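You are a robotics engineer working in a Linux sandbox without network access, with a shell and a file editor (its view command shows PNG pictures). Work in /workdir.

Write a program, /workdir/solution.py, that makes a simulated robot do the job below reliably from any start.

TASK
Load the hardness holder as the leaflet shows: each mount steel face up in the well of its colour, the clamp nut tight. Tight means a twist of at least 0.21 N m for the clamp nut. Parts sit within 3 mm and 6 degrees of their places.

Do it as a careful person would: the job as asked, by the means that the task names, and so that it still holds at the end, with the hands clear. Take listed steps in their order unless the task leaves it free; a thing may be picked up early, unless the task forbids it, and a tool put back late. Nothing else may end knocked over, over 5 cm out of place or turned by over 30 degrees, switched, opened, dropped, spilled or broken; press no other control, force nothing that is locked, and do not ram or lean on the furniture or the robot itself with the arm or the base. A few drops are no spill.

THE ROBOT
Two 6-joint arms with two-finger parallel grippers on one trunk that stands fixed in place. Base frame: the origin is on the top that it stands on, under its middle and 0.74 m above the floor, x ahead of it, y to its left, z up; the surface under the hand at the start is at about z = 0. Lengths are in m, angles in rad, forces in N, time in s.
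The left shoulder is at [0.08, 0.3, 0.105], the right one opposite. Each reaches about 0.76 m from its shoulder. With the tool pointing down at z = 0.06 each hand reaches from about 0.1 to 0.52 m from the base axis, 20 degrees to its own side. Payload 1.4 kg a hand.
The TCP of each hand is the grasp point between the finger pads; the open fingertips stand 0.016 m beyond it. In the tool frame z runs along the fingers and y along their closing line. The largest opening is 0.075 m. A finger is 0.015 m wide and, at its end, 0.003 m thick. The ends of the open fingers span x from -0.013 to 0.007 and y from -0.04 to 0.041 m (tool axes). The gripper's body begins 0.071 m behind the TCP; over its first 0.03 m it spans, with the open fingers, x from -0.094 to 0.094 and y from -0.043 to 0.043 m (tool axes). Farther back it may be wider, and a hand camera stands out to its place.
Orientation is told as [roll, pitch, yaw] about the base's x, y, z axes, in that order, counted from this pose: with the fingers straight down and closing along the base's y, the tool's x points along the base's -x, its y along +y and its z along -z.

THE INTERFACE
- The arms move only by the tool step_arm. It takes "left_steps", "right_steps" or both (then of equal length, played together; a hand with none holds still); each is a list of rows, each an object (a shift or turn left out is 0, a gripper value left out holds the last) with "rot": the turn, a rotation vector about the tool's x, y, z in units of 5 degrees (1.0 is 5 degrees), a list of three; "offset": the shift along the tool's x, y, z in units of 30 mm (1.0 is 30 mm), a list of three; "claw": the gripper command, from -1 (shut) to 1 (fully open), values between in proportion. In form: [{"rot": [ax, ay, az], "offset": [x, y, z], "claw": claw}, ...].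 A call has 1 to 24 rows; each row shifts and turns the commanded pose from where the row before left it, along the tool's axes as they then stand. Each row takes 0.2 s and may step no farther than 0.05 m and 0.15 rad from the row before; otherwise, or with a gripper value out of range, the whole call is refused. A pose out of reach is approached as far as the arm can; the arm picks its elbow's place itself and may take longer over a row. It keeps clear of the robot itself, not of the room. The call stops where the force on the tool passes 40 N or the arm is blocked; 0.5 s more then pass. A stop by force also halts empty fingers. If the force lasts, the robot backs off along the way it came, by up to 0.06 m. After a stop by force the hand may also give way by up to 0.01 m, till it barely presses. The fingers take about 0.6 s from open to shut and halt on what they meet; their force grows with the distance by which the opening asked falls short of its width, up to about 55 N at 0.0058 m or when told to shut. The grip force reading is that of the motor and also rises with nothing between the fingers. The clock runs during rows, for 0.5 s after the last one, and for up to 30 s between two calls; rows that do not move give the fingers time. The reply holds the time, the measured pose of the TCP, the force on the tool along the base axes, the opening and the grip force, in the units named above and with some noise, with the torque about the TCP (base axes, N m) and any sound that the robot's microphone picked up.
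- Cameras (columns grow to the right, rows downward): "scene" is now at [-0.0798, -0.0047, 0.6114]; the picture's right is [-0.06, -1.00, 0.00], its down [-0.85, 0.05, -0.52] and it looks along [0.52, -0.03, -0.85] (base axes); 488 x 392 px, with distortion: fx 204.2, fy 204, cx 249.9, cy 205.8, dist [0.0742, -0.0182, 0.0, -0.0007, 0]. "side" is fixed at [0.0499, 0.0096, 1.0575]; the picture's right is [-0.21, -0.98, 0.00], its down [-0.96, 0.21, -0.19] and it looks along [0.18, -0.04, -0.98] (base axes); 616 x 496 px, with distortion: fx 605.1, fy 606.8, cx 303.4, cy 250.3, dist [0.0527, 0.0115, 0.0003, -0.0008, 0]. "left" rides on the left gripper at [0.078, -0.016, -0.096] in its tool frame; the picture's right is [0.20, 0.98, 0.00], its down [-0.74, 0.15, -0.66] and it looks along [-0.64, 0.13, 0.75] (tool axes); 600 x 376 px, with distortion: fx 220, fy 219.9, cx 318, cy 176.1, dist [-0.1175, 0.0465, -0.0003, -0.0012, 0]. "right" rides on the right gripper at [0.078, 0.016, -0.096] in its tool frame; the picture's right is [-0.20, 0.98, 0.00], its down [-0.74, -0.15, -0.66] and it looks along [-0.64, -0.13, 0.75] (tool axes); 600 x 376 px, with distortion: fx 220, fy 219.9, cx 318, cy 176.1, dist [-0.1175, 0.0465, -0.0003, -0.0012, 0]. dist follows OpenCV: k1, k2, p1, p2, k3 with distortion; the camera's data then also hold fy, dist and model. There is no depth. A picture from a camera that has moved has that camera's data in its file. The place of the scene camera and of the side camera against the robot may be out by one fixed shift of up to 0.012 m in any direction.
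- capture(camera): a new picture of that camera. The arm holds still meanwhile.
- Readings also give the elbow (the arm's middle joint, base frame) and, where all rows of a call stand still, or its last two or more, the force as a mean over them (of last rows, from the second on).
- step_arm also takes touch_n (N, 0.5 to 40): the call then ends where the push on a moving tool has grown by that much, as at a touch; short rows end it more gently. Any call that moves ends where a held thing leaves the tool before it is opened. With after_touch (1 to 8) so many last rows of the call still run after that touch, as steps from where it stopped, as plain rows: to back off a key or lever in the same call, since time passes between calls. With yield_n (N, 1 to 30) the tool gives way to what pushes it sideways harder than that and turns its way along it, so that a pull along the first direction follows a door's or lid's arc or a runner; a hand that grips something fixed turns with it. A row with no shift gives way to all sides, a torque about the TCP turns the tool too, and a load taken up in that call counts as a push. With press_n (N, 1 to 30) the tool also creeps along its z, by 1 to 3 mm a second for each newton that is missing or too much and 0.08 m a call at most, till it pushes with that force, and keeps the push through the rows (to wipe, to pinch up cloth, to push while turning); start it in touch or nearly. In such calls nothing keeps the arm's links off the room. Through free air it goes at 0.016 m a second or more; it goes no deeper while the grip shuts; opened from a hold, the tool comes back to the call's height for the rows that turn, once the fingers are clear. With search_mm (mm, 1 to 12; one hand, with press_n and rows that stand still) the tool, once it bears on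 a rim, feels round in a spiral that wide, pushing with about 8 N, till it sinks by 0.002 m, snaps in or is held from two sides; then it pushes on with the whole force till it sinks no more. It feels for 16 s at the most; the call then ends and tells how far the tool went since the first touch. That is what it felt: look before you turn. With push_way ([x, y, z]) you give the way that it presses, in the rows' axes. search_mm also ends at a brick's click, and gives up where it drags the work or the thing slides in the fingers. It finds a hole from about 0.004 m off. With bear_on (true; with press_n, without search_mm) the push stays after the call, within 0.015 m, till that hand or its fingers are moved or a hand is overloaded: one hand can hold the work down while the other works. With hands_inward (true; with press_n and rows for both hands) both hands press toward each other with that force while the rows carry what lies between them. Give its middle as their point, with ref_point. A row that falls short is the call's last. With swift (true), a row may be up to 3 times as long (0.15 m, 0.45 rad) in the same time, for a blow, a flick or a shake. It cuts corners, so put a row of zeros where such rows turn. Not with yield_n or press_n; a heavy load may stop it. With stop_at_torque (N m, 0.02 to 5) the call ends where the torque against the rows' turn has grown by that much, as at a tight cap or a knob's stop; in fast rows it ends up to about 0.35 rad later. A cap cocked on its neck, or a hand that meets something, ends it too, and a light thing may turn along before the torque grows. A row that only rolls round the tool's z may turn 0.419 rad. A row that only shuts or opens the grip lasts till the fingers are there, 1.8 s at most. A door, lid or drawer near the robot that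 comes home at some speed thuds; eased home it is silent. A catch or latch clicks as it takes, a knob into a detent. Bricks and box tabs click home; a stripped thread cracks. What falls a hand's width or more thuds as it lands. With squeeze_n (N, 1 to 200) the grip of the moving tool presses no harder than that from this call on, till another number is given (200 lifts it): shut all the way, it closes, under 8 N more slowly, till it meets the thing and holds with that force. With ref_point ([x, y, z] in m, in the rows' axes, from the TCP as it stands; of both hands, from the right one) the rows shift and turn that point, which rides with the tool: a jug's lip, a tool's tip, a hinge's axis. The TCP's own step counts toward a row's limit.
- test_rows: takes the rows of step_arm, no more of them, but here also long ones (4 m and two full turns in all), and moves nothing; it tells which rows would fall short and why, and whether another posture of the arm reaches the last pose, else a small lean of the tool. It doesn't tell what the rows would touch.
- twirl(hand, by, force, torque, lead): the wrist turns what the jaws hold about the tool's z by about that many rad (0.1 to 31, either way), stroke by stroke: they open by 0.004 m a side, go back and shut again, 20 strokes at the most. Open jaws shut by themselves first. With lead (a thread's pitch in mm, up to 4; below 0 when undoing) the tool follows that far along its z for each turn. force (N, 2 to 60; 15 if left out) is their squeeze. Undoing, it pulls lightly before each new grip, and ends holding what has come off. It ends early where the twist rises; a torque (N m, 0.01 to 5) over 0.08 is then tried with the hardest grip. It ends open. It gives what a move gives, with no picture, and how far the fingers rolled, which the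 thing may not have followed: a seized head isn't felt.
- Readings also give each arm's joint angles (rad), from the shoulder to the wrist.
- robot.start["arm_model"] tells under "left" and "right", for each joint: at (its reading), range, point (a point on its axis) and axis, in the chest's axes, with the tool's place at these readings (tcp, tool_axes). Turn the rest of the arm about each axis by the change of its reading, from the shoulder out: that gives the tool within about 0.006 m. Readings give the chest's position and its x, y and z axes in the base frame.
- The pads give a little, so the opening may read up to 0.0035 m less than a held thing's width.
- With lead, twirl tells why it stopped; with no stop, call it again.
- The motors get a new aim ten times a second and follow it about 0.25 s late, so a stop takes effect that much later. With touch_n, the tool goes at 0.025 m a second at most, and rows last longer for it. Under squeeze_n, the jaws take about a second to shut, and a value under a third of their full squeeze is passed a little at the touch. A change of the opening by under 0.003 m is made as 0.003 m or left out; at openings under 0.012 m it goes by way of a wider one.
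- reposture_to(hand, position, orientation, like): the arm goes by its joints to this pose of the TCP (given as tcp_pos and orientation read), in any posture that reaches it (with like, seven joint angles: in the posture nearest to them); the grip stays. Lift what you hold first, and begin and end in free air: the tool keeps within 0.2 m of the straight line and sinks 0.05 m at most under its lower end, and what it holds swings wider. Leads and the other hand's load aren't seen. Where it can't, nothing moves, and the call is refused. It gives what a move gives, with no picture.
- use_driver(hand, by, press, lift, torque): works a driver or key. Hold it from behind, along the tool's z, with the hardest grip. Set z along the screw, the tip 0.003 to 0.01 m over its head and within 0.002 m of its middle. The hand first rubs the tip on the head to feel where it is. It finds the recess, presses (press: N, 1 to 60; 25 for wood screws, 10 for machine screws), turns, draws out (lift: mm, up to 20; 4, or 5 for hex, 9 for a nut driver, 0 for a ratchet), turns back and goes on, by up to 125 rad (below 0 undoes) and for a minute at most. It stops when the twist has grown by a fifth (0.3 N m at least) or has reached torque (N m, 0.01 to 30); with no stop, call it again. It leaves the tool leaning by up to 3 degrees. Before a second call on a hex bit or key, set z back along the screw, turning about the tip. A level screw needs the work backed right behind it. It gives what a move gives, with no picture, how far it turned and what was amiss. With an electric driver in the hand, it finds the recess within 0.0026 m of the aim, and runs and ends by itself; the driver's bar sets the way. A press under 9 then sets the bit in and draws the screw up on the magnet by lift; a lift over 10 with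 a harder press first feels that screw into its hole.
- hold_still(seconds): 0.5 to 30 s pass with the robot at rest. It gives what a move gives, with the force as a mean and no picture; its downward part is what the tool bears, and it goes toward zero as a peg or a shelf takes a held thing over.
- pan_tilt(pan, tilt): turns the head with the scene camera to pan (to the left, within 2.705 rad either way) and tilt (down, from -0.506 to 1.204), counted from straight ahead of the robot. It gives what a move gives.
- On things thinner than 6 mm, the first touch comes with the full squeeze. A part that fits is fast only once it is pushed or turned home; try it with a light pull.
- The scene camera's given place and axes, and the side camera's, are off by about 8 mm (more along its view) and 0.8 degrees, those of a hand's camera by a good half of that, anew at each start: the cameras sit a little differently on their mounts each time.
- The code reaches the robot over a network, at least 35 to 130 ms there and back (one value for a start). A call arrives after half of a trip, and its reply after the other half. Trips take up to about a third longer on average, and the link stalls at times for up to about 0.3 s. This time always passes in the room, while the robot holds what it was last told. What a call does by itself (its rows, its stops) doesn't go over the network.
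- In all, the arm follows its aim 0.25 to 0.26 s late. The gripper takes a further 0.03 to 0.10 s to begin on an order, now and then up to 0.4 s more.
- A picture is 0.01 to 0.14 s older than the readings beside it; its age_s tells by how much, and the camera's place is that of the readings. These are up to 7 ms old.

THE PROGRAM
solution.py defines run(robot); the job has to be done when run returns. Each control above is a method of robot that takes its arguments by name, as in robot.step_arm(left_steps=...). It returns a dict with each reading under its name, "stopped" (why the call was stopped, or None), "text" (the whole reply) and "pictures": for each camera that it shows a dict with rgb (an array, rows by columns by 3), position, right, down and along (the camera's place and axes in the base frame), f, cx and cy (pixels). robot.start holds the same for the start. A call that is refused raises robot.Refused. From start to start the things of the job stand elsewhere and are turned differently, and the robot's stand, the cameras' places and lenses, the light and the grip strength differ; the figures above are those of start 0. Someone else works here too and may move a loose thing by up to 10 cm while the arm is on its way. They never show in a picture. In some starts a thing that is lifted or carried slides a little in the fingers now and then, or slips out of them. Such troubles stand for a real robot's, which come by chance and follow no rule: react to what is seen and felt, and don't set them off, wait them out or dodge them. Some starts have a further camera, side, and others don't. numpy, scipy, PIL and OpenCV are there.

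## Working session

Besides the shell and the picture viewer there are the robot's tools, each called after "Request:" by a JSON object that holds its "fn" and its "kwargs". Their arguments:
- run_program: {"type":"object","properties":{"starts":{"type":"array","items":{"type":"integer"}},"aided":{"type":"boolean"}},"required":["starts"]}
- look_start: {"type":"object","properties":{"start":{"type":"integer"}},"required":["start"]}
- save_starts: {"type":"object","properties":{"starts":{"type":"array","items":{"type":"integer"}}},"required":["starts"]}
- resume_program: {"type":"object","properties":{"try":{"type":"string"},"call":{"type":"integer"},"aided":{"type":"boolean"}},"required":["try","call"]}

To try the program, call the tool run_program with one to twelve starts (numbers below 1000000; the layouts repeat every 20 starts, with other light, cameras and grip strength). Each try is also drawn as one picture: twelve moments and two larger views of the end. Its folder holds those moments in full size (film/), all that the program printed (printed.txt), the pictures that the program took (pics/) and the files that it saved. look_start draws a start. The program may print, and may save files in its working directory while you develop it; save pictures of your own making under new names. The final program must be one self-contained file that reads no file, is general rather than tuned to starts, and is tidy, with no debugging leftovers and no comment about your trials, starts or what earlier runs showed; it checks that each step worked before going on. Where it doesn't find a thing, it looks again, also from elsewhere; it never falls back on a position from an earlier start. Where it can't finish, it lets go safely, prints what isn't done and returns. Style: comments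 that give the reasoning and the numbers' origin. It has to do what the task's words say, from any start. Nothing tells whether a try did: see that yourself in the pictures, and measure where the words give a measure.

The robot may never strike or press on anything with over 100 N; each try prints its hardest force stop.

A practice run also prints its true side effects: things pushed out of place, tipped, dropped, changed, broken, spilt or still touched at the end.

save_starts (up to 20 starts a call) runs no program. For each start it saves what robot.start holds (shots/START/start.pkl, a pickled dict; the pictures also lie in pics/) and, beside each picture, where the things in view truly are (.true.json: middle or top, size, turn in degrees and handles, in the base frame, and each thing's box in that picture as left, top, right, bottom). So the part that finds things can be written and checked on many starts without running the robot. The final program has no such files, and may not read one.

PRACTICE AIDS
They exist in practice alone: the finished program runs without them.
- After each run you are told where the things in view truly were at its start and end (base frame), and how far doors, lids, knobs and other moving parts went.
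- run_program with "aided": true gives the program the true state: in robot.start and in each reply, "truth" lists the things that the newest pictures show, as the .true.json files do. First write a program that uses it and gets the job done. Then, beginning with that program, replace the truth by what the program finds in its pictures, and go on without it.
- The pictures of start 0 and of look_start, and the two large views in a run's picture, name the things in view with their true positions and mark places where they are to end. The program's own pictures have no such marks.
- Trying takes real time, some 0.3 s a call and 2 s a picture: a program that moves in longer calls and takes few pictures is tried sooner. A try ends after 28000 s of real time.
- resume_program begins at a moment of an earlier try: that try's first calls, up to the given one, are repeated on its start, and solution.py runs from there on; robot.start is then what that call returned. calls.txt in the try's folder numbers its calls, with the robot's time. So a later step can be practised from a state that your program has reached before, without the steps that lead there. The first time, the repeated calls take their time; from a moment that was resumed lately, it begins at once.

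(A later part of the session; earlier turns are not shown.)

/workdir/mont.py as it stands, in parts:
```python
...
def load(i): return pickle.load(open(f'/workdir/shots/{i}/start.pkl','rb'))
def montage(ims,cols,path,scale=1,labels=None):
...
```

Request:
{"fn": "run_program", "kwargs": {"starts": [0], "aided": true}}

```text
start 0: the program ran to its end; ended at 54 s after 67 calls; force stops 0; side effects: none; picture: runs/003_start0/film.png
truly, at the start (base frame, m): polished mount middle [0.421, -0.131, 0.02], turned 106.0 degrees; polished mount middle [0.219, -0.259, 0.02], turned 145.0 degrees; polished mount middle [0.157, -0.147, 0.01], turned -159.0 degrees; polished mount middle [0.202, -0.32, 0.02], turned 124.0 degrees; polished mount middle [0.286, 0.025, 0.02], turned 101.0 degrees; polished mount middle [0.197, 0.249, 0.01], turned 99.0 degrees; guide pin middle [0.321, 0.213, 0.027], turned 22.0 degrees; guide pin middle [0.178, -0.067, 0.017], turned -10.0 degrees; window cover middle [0.355, -0.305, 0.02], turned -90.0 degrees; clamp washer middle [0.23, 0.165, 0.02], turned -90.0 degrees; clamp nut middle [0.333, 0.169, 0.018], turned -64.0 degrees; blue t-shirt middle [0.312, 0.372, 0.043], its own corners (two of the hem, then the upper outer ends) [[0.32, 0.278, 0.003], [0.294, 0.382, 0.002], [0.442, 0.292, 0.012], [0.253, 0.303, 0.001]], the middle of its top edge [0.344, 0.482, 0.005], 12% lying open; grey kit board middle [0.315, -0.1, 0.011], turned -90.0 degrees; holder base middle [0.28, -0.1, 0.045], turned -90.0 degrees; hardness holder leaflet middle [0.571, -0.051, 0.133], turned -90.0 degrees; yellow duster middle [0.267, -0.589, 0.018], its own corners [[0.304, -0.517, 0.001], [0.345, -0.631, 0.001], [0.293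, -0.664, 0.016], [0.185, -0.599, 0.001]], 23% lying open
truly, at the end (base frame, m): polished mount middle [0.421, -0.131, 0.02], turned 106.0 degrees; polished mount middle [0.219, -0.259, 0.02], turned 145.0 degrees; polished mount middle [0.157, -0.147, 0.01], turned -159.0 degrees; polished mount middle [0.202, -0.32, 0.02], turned 124.0 degrees; polished mount middle [0.286, 0.025, 0.02], turned 102.0 degrees; polished mount middle [0.197, 0.249, 0.01], turned 99.0 degrees; guide pin middle [0.3, 0.219, 0.016], turned 74.0 degrees; guide pin middle [0.178, -0.067, 0.017], turned -10.0 degrees; window cover middle [0.355, -0.305, 0.02], turned -90.0 degrees; clamp washer middle [0.23, 0.165, 0.02], turned -90.0 degrees; clamp nut middle [0.333, 0.169, 0.018], turned -64.0 degrees; blue t-shirt middle [0.312, 0.372, 0.043], its own corners (two of the hem, then the upper outer ends) [[0.32, 0.278, 0.003], [0.294, 0.382, 0.002], [0.442, 0.292, 0.012], [0.253, 0.303, 0.001]], the middle of its top edge [0.344, 0.482, 0.005], 12% lying open; grey kit board middle [0.315, -0.1, 0.011], turned -90.0 degrees; holder base middle [0.28, -0.1, 0.045], turned -90.0 degrees; yellow duster middle [0.267, -0.589, 0.018], its own corners [[0.304, -0.517, 0.001], [0.345, -0.631, 0.001], [0.293, -0.664, 0.016], [0.185, -0.599, 0.001]], 23% lying open; hardness holder leaflet middle [0.571, -0.051, 0.133], turned -90.0 degrees
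] [0, 0, 0] err [  2.3 -38.2 -20. ] [-0.52  2.18 -0.29] [3.7, -0.6, 0.2] None 34.8 [] 0.66
right [ 0.36  -0.298  0.13 ] [0, 0, 0] err [  2.  -38.8 -20. ] [-0.52  2.18 -0.23] [3.0, -0.4, 1.1] None 35.6 [] 0.91
right [ 0.36  -0.297  0.13 ] [0, 0, 0] err [  2.  -39.7 -20. ] [-0.52  2.18 -0.23] [2.2, -0.2, 1.4] None 36.4 [] 0.71
right [ 0.36  -0.296  0.13 ] [0, 0, 0] err [  1.6 -40.1 -20.8] [-0.52  2.29 -0.11] [2.4, -0.7, -0.1] None 37.3 [] 0.66
right [ 0.36  -0.295  0.13 ] [0, 0, 0] err [  1.5 -41.  -20.7] [-0.52  2.41 -0.11] [2.7, -0.6, 0.3] None 38.1 [] 0.7
right [ 0.36  -0.294  0.13 ] [0, 0, 0] err [  1.  -41.6 -20.6] [-0.52  2.41  0.  ] [3.0, -1.2, 0.1] None 38.9 [] 0.71
right [ 0.36  -0.293  0.13 ] [0, 0, 0] err [  1.  -42.1 -20.7] [-0.52  2.41  0.  ] [2.9, -0.8, 0.0] None 39.7 [] 0.72
right [ 0.36  -0.292  0.13 ] [0, 0, 0] err [  1.  -41.4 -20.7] [-0.52  2.41  0.34] [4.0, -0.6, -0.1] None 40.5 [] 0.78
right [ 0.36  -0.293  0.13 ] [0, 0, 0] err [  1.  -40.4 -20.7] [-0.4   2.41  0.34] [2.8, -0.5, 0.8] None 41.4 [] 1.08
right [ 0.36  -0.294  0.13 ] [0, 0, 0] err [  0.9 -39.4 -20.6] [-0.4   2.52  0.34] [1.9, 0.1, 0.0] None 42.2 [] 0.78
right [ 0.36  -0.295  0.13 ] [0, 0, 0] err [  0.8 -38.8 -20.6] [-0.4   2.52  0.23] [1.5, -1.1, 0.3] None 43.0 [] 0.8
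right [ 0.36  -0.296  0.13 ] [0, 0, 0] err [  1.  -38.5 -20.7] [-0.4   2.52  0.11] [2.2, 0.2, -0.3] None 43.8 [] 0.72
right [ 0.36  -0.297  0.13 ] [0, 0, 0] err [  0.9 -37.8 -20.7] [-0.4   2.52  0.11] [1.7, 0.1, -0.1] None 44.6 [] 0.74
right [ 0.36  -0.298  0.13 ] [0, 0, 0] err [  0.7 -37.  -21. ] [-0.4   2.52  0.11] [2.3, 0.5, -1.1] None 45.5 [] 0.76
right [ 0.36  -0.299  0.13 ] [0, 0, 0] err [  0.6 -36.2 -21. ] [-0.4   2.52  0.  ] [2.0, 1.2, 0.6] None 46.3 [] 0.74
right [ 0.36 -0.3   0.13] [0, 0, 0] err [  0.6 -36.3 -20.9] [-0.52  2.41 -0.17] [2.6, 0.5, 0.6] None 47.1 [] 1.09
left [0.33 0.2  0.15] [0, 0, -20] err [ 8.  -5.8 -5.7] [-1.03 -0.69  0.63] [2.4, -0.3, 1.3] None 48.7 [] 1.6
cap left 0.66 None
left [0.33 0.16 0.07] [0, 0, -20] err [-5.4  1.6  9. ] [-0.69  0.4  -0.91] [-0.1, -0.3, 1.2] None 50.1 [] 1.19
cap left 0.6 None
left [0.25 0.16 0.06] [0, 0, -20] err [-3.6  2.9 -1.1] [ 0.    2.41 -0.97] [2.6, 0.0, 0.2] None 51.4 [] 2.19
cap left 0.81 None
left [0.25 0.16 0.06] [0, -20, -20] err [-6.8  3.6 -1.1] [-0.29  2.98 -0.68] [1.8, 0.2, 0.6] None 52.8 [] 1.2
cap left 0.68 None
left [0.25 0.16 0.15] [0, 0, -20] err [10.9 -6.2 -3.8] [ 0.23 -4.18  0.18] [-2.0, 0.2, -1.0] None 54.1 [] 1.12
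cap scene 0.56 None
```

```bash
cd /workdir; ls runs/003_start0 runs/003_start0/*/ | head -120 | tr '\n' ' '; cut -c1-260 runs/003_start0/printed.txt | head -90; head -5 runs/003_start0/calls.txt | cut -c1-300
```

```text
runs/003_start0: calls.txt film film.png log.pkl pics printed.txt solution.py  runs/003_start0/film/: 00_0s.png 01_6s.png 02_13s.png 03_18s.png 04_23s.png 05_29s.png 06_35s.png 07_41s.png 08_46s.png 09_51s.png 10_54s.png 11_54s.png  runs/003_start0/pics/: 000_left.json 000_left.png 000_right.json 000_right.png 000_scene.json 000_scene.png 000_side.json 000_side.png 002_right.json 002_right.png 004_right.json 004_right.png 006_right.json 006_right.png 009_right.json 009_right.png 011_right.json 011_right.png 013_right.json 013_right.png 017_right.json 017_right.png 019_right.json 019_right.png 021_right.json 021_right.png 024_right.json 024_right.png 026_right.json 026_right.png 028_right.json 028_right.png 067_left.json 067_left.png 069_left.json 069_left.png 072_left.json 072_left.png 074_left.json 074_left.png 076_scene.json 076_scene.png /workdir/runs/003_start0 ['Refused', 'start']
right [ 0.33 -0.25  0.15] [0, 0, 20] err [ 8.2  4.8 -2. ] [ 0.92 -0.97 -1.38] [1.8, 0.5, 1.5] None 1.2 [] 0.85
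clock: 1.2
left_tcp_pos: [0.3993, 0.2919, 0.1113]
left_orientation: [-0.019, 0.0, 0.004]
left_contact_force: [0.3, -0.6, 0.3]
left_torque: [0.03, -0.01, 0.01]
left_finger_gap: 0.075
left_grip_force: 0.2
left_joint angles: [0.012, 0.436, 0.0, 1.347, 1.36, 1.552, 0.016]
left_elbow: [0.1909, 0.298, 0.344]
right_tcp_pos: [0.3382, -0.2452, 0.148]
right_orientation: [0.016, -0.017, 0.325]
right_contact_force: [1.8, 0.5, 1.5]
right_torque: [0.05, -0.06, 0.01]
right_finger_gap: 0.075
right_grip_force: 0.0
right_joint angles: [0.204, 0.199, 0.0, 1.511, 1.415, 1.553, -0.12]
right_elbow: [0.1311, -0.2849, 0.3639]
right joints allow a turn about the tool's z of: [2.269, -1.92]
chest position: [-0.0, 0.0, 0.1051]
chest axes: [[1.0, 0.0, 0.0], [0.0, 1.0, 0.0], [0.0, 0.0, 1.0]]
head pan, tilt: [-0.058, 1.019]
dict_keys(['stopped', 'text', 'clock', 'left_tcp_pos', 'left_orientation', 'left_contact_force', 'left_torque', 'left_finger_gap', 'left_grip_force', 'left_joint angles', 'left_elbow', 'right_tcp_pos', 'right_orientation', 'right_contact_force', 'right_torque'
cap right 0.56 None
taken
dict_keys(['stopped', 'text', 'taken', 'truth', 'pictures'])
[{'name': 'polished mount', 'centre': [0.421, -0.131, 0.02], 'size': [0.03, 0.03, 0.02], 'yaw': 106.0, 'tilt': 0, 'foot_top_z': [0.01, 0.03]}, {'name': 'polished mount', 'centre': [0.219, -0.259, 0.02], 'size': [0.03, 0.03, 0.02], 'yaw': 145.0, 'tilt': 0, 'foo
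right [ 0.3  -0.1   0.15] [0, 0, 40] err [0.2 1.6 0.4] [ 0.8  -1.32  0.68] [-2.4, -2.4, -1.7] None 3.2 [] 1.27
cap right 0.62 None
right [ 0.3  -0.1   0.11] [0, 0, 40] err [-5.  -1.8  8.8] [0.8  0.69 0.62] [-0.2, -0.7, 0.3] None 4.3 [] 0.88
cap right 0.61 None
right [ 0.3  -0.1   0.11] [0, 0, 0] err [-3.2  1.2 -3.3] [-0.46  1.89  2.18] [2.4, 1.4, 0.8] None 6.3 [] 1.69
cap right 0.82 None
right [ 0.32 -0.1   0.11] [0, 10, 0] err [ 5.6  0.8 -1.7] [-0.17 -2.9  -0.8 ] [-2.1, -1.4, -1.7] None 7.4 [] 0.95
cap right 0.58 None
right [ 0.26 -0.12  0.07] [0, 0, 40] err [-5.3 -1.8 -1.2] [ 0.92  2.81 -2.01] [2.0, 1.4, 1.2] None 9.4 [] 1.75
cap right 0.64 None
right [ 0.26 -0.12  0.15] [0, 0, 40] err [  5.8   5.3 -12. ] [ 0.8  -0.29 -0.92] [0.4, 0.3, -1.5] None 10.7 [] 1.16
right [ 0.44 -0.12  0.15] [0, -15, 0] err [-8.8 -1.2  3.9] [0.29 1.19 1.78] [-4.2, -1.8, -2.5] None 12.7 [] 1.77
cap right 0.92 None
right [ 0.47 -0.2   0.15] [0, -15, 0] err [-8.4 -6.   3.8] [-0.92  1.02 -1.6 ] [-3.3, -1.8, -2.3] None 14.1 [] 1.15
cap right 0.61 None
right [ 0.47 -0.07  0.22] [0, -25, 0] err [ -0.1 -31.1 -11. ] [1.89 0.71 0.92] [-3.4, -2.8, -2.9] None 15.7 [] 1.32
cap right 0.7 None
right [ 0.37 -0.3   0.13] [0, 0, 0] err [ -5.3 -36.5 -18.3] [-0.63  3.72 -1.38] [2.6, -0.7, 1.3] None 18.2 [] 2.33
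cap right 0.69 None
right [ 0.36 -0.3   0.07] [0, 0, 0] err [-13.4 -36.3 -17.8] [-0.4   5.27 -0.52] [3.2, 0.1, 0.1] None 19.6 [] 1.09
cap right 0.54 None
right [ 0.36 -0.3   0.13] [0, 0, 0] err [  4.9 -38.  -26.2] [-0.57  1.6  -0.4 ] [1.1, 0.4, -1.0] None 20.7 [] 0.91
cap right 0.59 None
right [ 0.361 -0.3    0.13 ] [0, 0, 0] err [ -2.9 -37.2 -24.6] [-0.52  3.21 -0.4 ] [0.1, 1.0, -1.1] None 21.6 [] 0.69
right [ 0.362 -0.3    0.13 ] [0, 0, 0] err [ -3.8 -37.1 -24.5] [-0.52  3.21 -0.4 ] [-1.3, 0.0, -1.4] None 22.5 [] 0.78
right [ 0.363 -0.3    0.13 ] [0, 0, 0] err [ -4.6 -37.3 -24.3] [-0.52  3.09 -0.4 ] [-1.0, 1.2, -2.1] None 23.3 [] 0.76
right [ 0.364 -0.3    0.13 ] [0, 0, 0] err [ -3.9 -37.5 -22.8] [-0.52  2.69 -0.4 ] [-2.9, 0.6, -1.4] None 24.1 [] 1.05
right [ 0.365 -0.3    0.13 ] [0, 0, 0] err [ -4.8 -37.6 -22.6] [-0.52  2.69 -0.4 ] [-1.2, 0.3, -1.2] None 24.9 [] 0.79
right [ 0.366 -0.3    0.13 ] [0, 0, 0] err [ -5.1 -37.6 -22.2] [-0.52  2.64 -0.4 ] [-2.9, -0.1, -1.5] None 25.8 [] 0.8
right [ 0.367 -0.3    0.13 ] [0, 0, 0] err [ -5.  -37.6 -20.7] [-0.52  2.41 -0.4 ] [-1.3, 1.2, -1.7] None 26.6 [] 0.8
right [ 0.368 -0.3    0.13 ] [0, 0, 0] err [ -5.5 -37.6 -20.3] [-0.46  2.18 -0.4 ] [-2.8, 0.6, -0.6] None 27.4 [] 0.79
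right [ 0.367 -0.3    0.13 ] [0, 0, 0] err [ -4.4 -37.6 -20.1] [-0.46  2.18 -0.4 ] [-1.8, 0.4, -0.7] None 28.2 [] 0.76
right [ 0.366 -0.3    0.13 ] [0, 0, 0] err [ -3.4 -37.6 -20.1] [-0.46  2.18 -0.4 ] [-1.0, -0.2, 0.1] None 29.1 [] 0.69
right [ 0.365 -0.3    0.13 ] [0, 0, 0] err [ -2.4 -37.6 -20. ] [-0.46  2.18 -0.4 ] [0.9, -0.1, -0.2] None 29.9 [] 0.9
right [ 0.364 -0.3    0.13 ] [0, 0, 0] err [ -1.5 -37.6 -20. ] [-0.46  2.18 -0.4 ] [-0.2, -0.3, -1.1] None 30.7 [] 0.68
right [ 0.363 -0.3    0.13 ] [0, 0, 0] err [ -0.4 -37.7 -20. ] [-0.52  2.06 -0.4 ] [1.4, -0.5, 0.6] None 31.5 [] 0.73
right [ 0.362 -0.3    0.13 ] [0, 0, 0] err [  0.5 -37.7 -19.9] [-0.52  2.18 -0.4 ] [1.9, -0.8, -0.5] None 32.3 [] 0.72
right [ 0.361 -0.3    0.13 ] [0, 0, 0] err [  1.4 -37.7 -19.9] [-0.52  2.12 -0.4 ] [3.2, -0.9, 0.7] None 33.1 [] 0.72
right [ 0.36 -0.3   0.13] [0, 0, 0] err [  2.4 -37.7 -19.9] [-0.52  2.12 -0.4 ] [3.5, -0.5, 1.3] None 34.0 [] 0.72
right [ 0.36  -0.299  0.13 ] [0, 0, 0] err [  2.3 -38.2 -20. ] [-0.52  2.18 -0.29] [3.7, -0.6, 0.2] None 34.8 [] 0.66
right [ 0.36  -0.298  0.13 ] [0, 0, 0] err [  2.  -38.8 -20. ] [-0.52  2.18 -0.23] [3.0, -0.4, 1.1] None 35.6 [] 0.91
right [ 0.36  -0.297  0.13 ] [0, 0, 0] err [  2.  -39.7 -20. ] [-0.52  2.18 -0.23] [2.2, -0.2, 1.4] None 36.4 [] 0.71
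right [ 0.36  -0.296  0.13 ] [0, 0, 0] err [  1.6 -40.1 -20.8] [-0.52  2.29 -0.11] [2.4, -0.7, -0.1] None 37.3 [] 0.66
right [ 0.36  -0.295  0.13 ] [0, 0, 0] err [  1.5 -41.  -20.7] [-0.52  2.41 -0.11] [2.7, -0.6, 0.3] None 38.1 [] 0.7
right [ 0.36  -0.294  0.13 ] [0, 0, 0] err [  1.  -41.6 -20.6] [-0.52  2.41  0.  ] [3.0, -1.2, 0.1] None 38.9 [] 0.71
right [ 0.36  -0.293  0.13 ] [0, 0, 0] err [  1.  -42.1 -20.7] [-0.52  2.41  0.  ] [2.9, -0.8, 0.0] None 39.7 [] 0.72
right [ 0.36  -0.292  0.13 ] [0, 0, 0] err [  1.  -41.4 -20.7] [-0.52  2.41  0.34] [4.0, -0.6, -0.1] None 40.5 [] 0.78
right [ 0.36  -0.293  0.13 ] [0, 0, 0] err [  1.  -40.4 -20.7] [-0.4   2.41  0.34] [2.8, -0.5, 0.8] None 41.4 [] 1.08
right [ 0.36  -0.294  0.13 ] [0, 0, 0] err [  0.9 -39.4 -20.6] [-0.4   2.52  0.34] [1.9, 0.1, 0.0] None 42.2 [] 0.78
right [ 0.36  -0.295  0.13 ] [0, 0, 0] err [  0.8 -38.8 -20.6] [-0.4   2.52  0.23] [1.5, -1.1, 0.3] None 43.0 [] 0.8
right [ 0.36  -0.296  0.13 ] [0, 0, 0] err [  1.  -38.5 -20.7] [-0.4   2.52  0.11] [2.2, 0.2, -0.3] None 43.8 [] 0.72
right [ 0.36  -0.297  0.13 ] [0, 0, 0] err [  0.9 -37.8 -20.7] [-0.4   2.52  0.11] [1.7, 0.1, -0.1] None 44.6 [] 0.74
right [ 0.36  -0.298  0.13 ] [0, 0, 0] err [  0.7 -37.  -21. ] [-0.4   2.52  0.11] [2.3, 0.5, -1.1] None 45.5 [] 0.76
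right [ 0.36  -0.299  0.13 ] [0, 0, 0] err [  0.6 -36.2 -21. ] [-0.4   2.52  0.  ] [2.0, 1.2, 0.6] None 46.3 [] 0.74
right [ 0.36 -0.3   0.13] [0, 0, 0] err [  0.6 -36.3 -20.9] [-0.52  2.41 -0.17] [2.6, 0.5, 0.6] None 47.1 [] 1.09
left [0.33 0.2  0.15] [0, 0, -20] err [ 8.  -5.8 -5.7] [-1.03 -0.69  0.63] [2.4, -0.3, 1.3] None 48.7 [] 1.6
cap left 0.66 None
left [0.33 0.16 0.07] [0, 0, -20] err [-5.4  1.6  9. ] [-0.69  0.4  -0.91] [-0.1, -0.3, 1.2] None 50.1 [] 1.19
cap left 0.6 None
left [0.25 0.16 0.06] [0, 0, -20] err [-3.6  2.9 -1.1] [ 0.    2.41 -0.97] [2.6, 0.0, 0.2] None 51.4 [] 2.19
cap left 0.81 None
left [0.25 0.16 0.06] [0, -20, -20] err [-6.8  3.6 -1.1] [-0.29  2.98 -0.68] [1.8, 0.2, 0.6] None 52.8 [] 1.2
1 1.2 s step_arm
2 1.3 s capture
3 3.2 s step_arm
4 3.3 s capture
5 4.3 s step_arm
```

View /workdir/runs/003_start0/film.png

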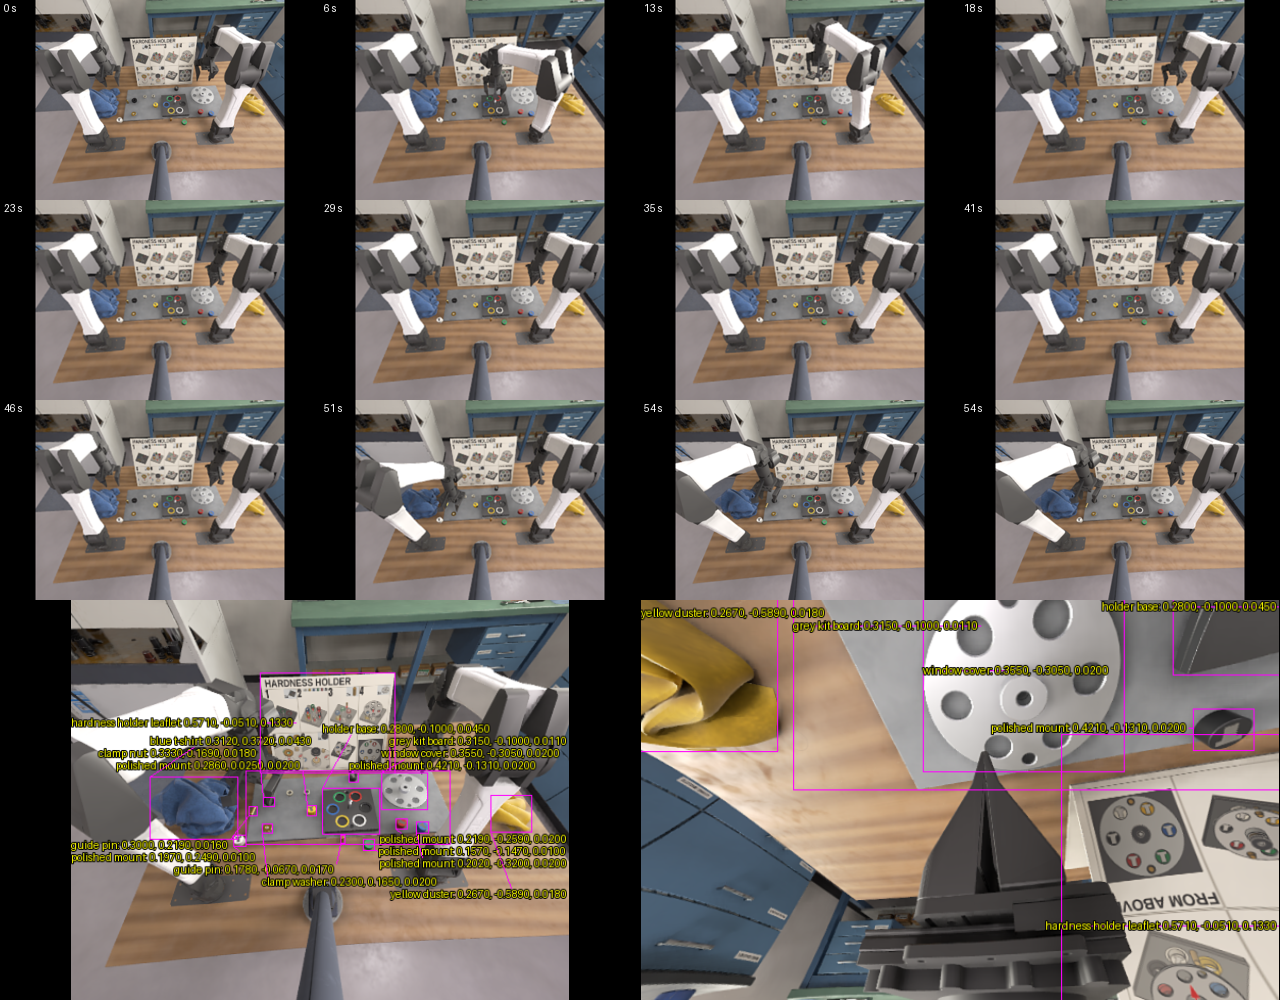

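```bash
cd /workdir; python3 -c "
from mont import *
L=pickle.load(open('runs/003_start0/log.pkl','rb'))
ims=[e[2]['pictures'][e[1]]['rgb'] for e in L if e[0]=='cap']
print(len(ims))
montage(ims[:6],2,'v/a.png',1.5,range(6))
montage(ims[6:12],2,'v/b.png',1.5,range(6,12))
montage(ims[12:16],2,'v/c.png',1.5,range(12,16))
"
```

```text
17
```

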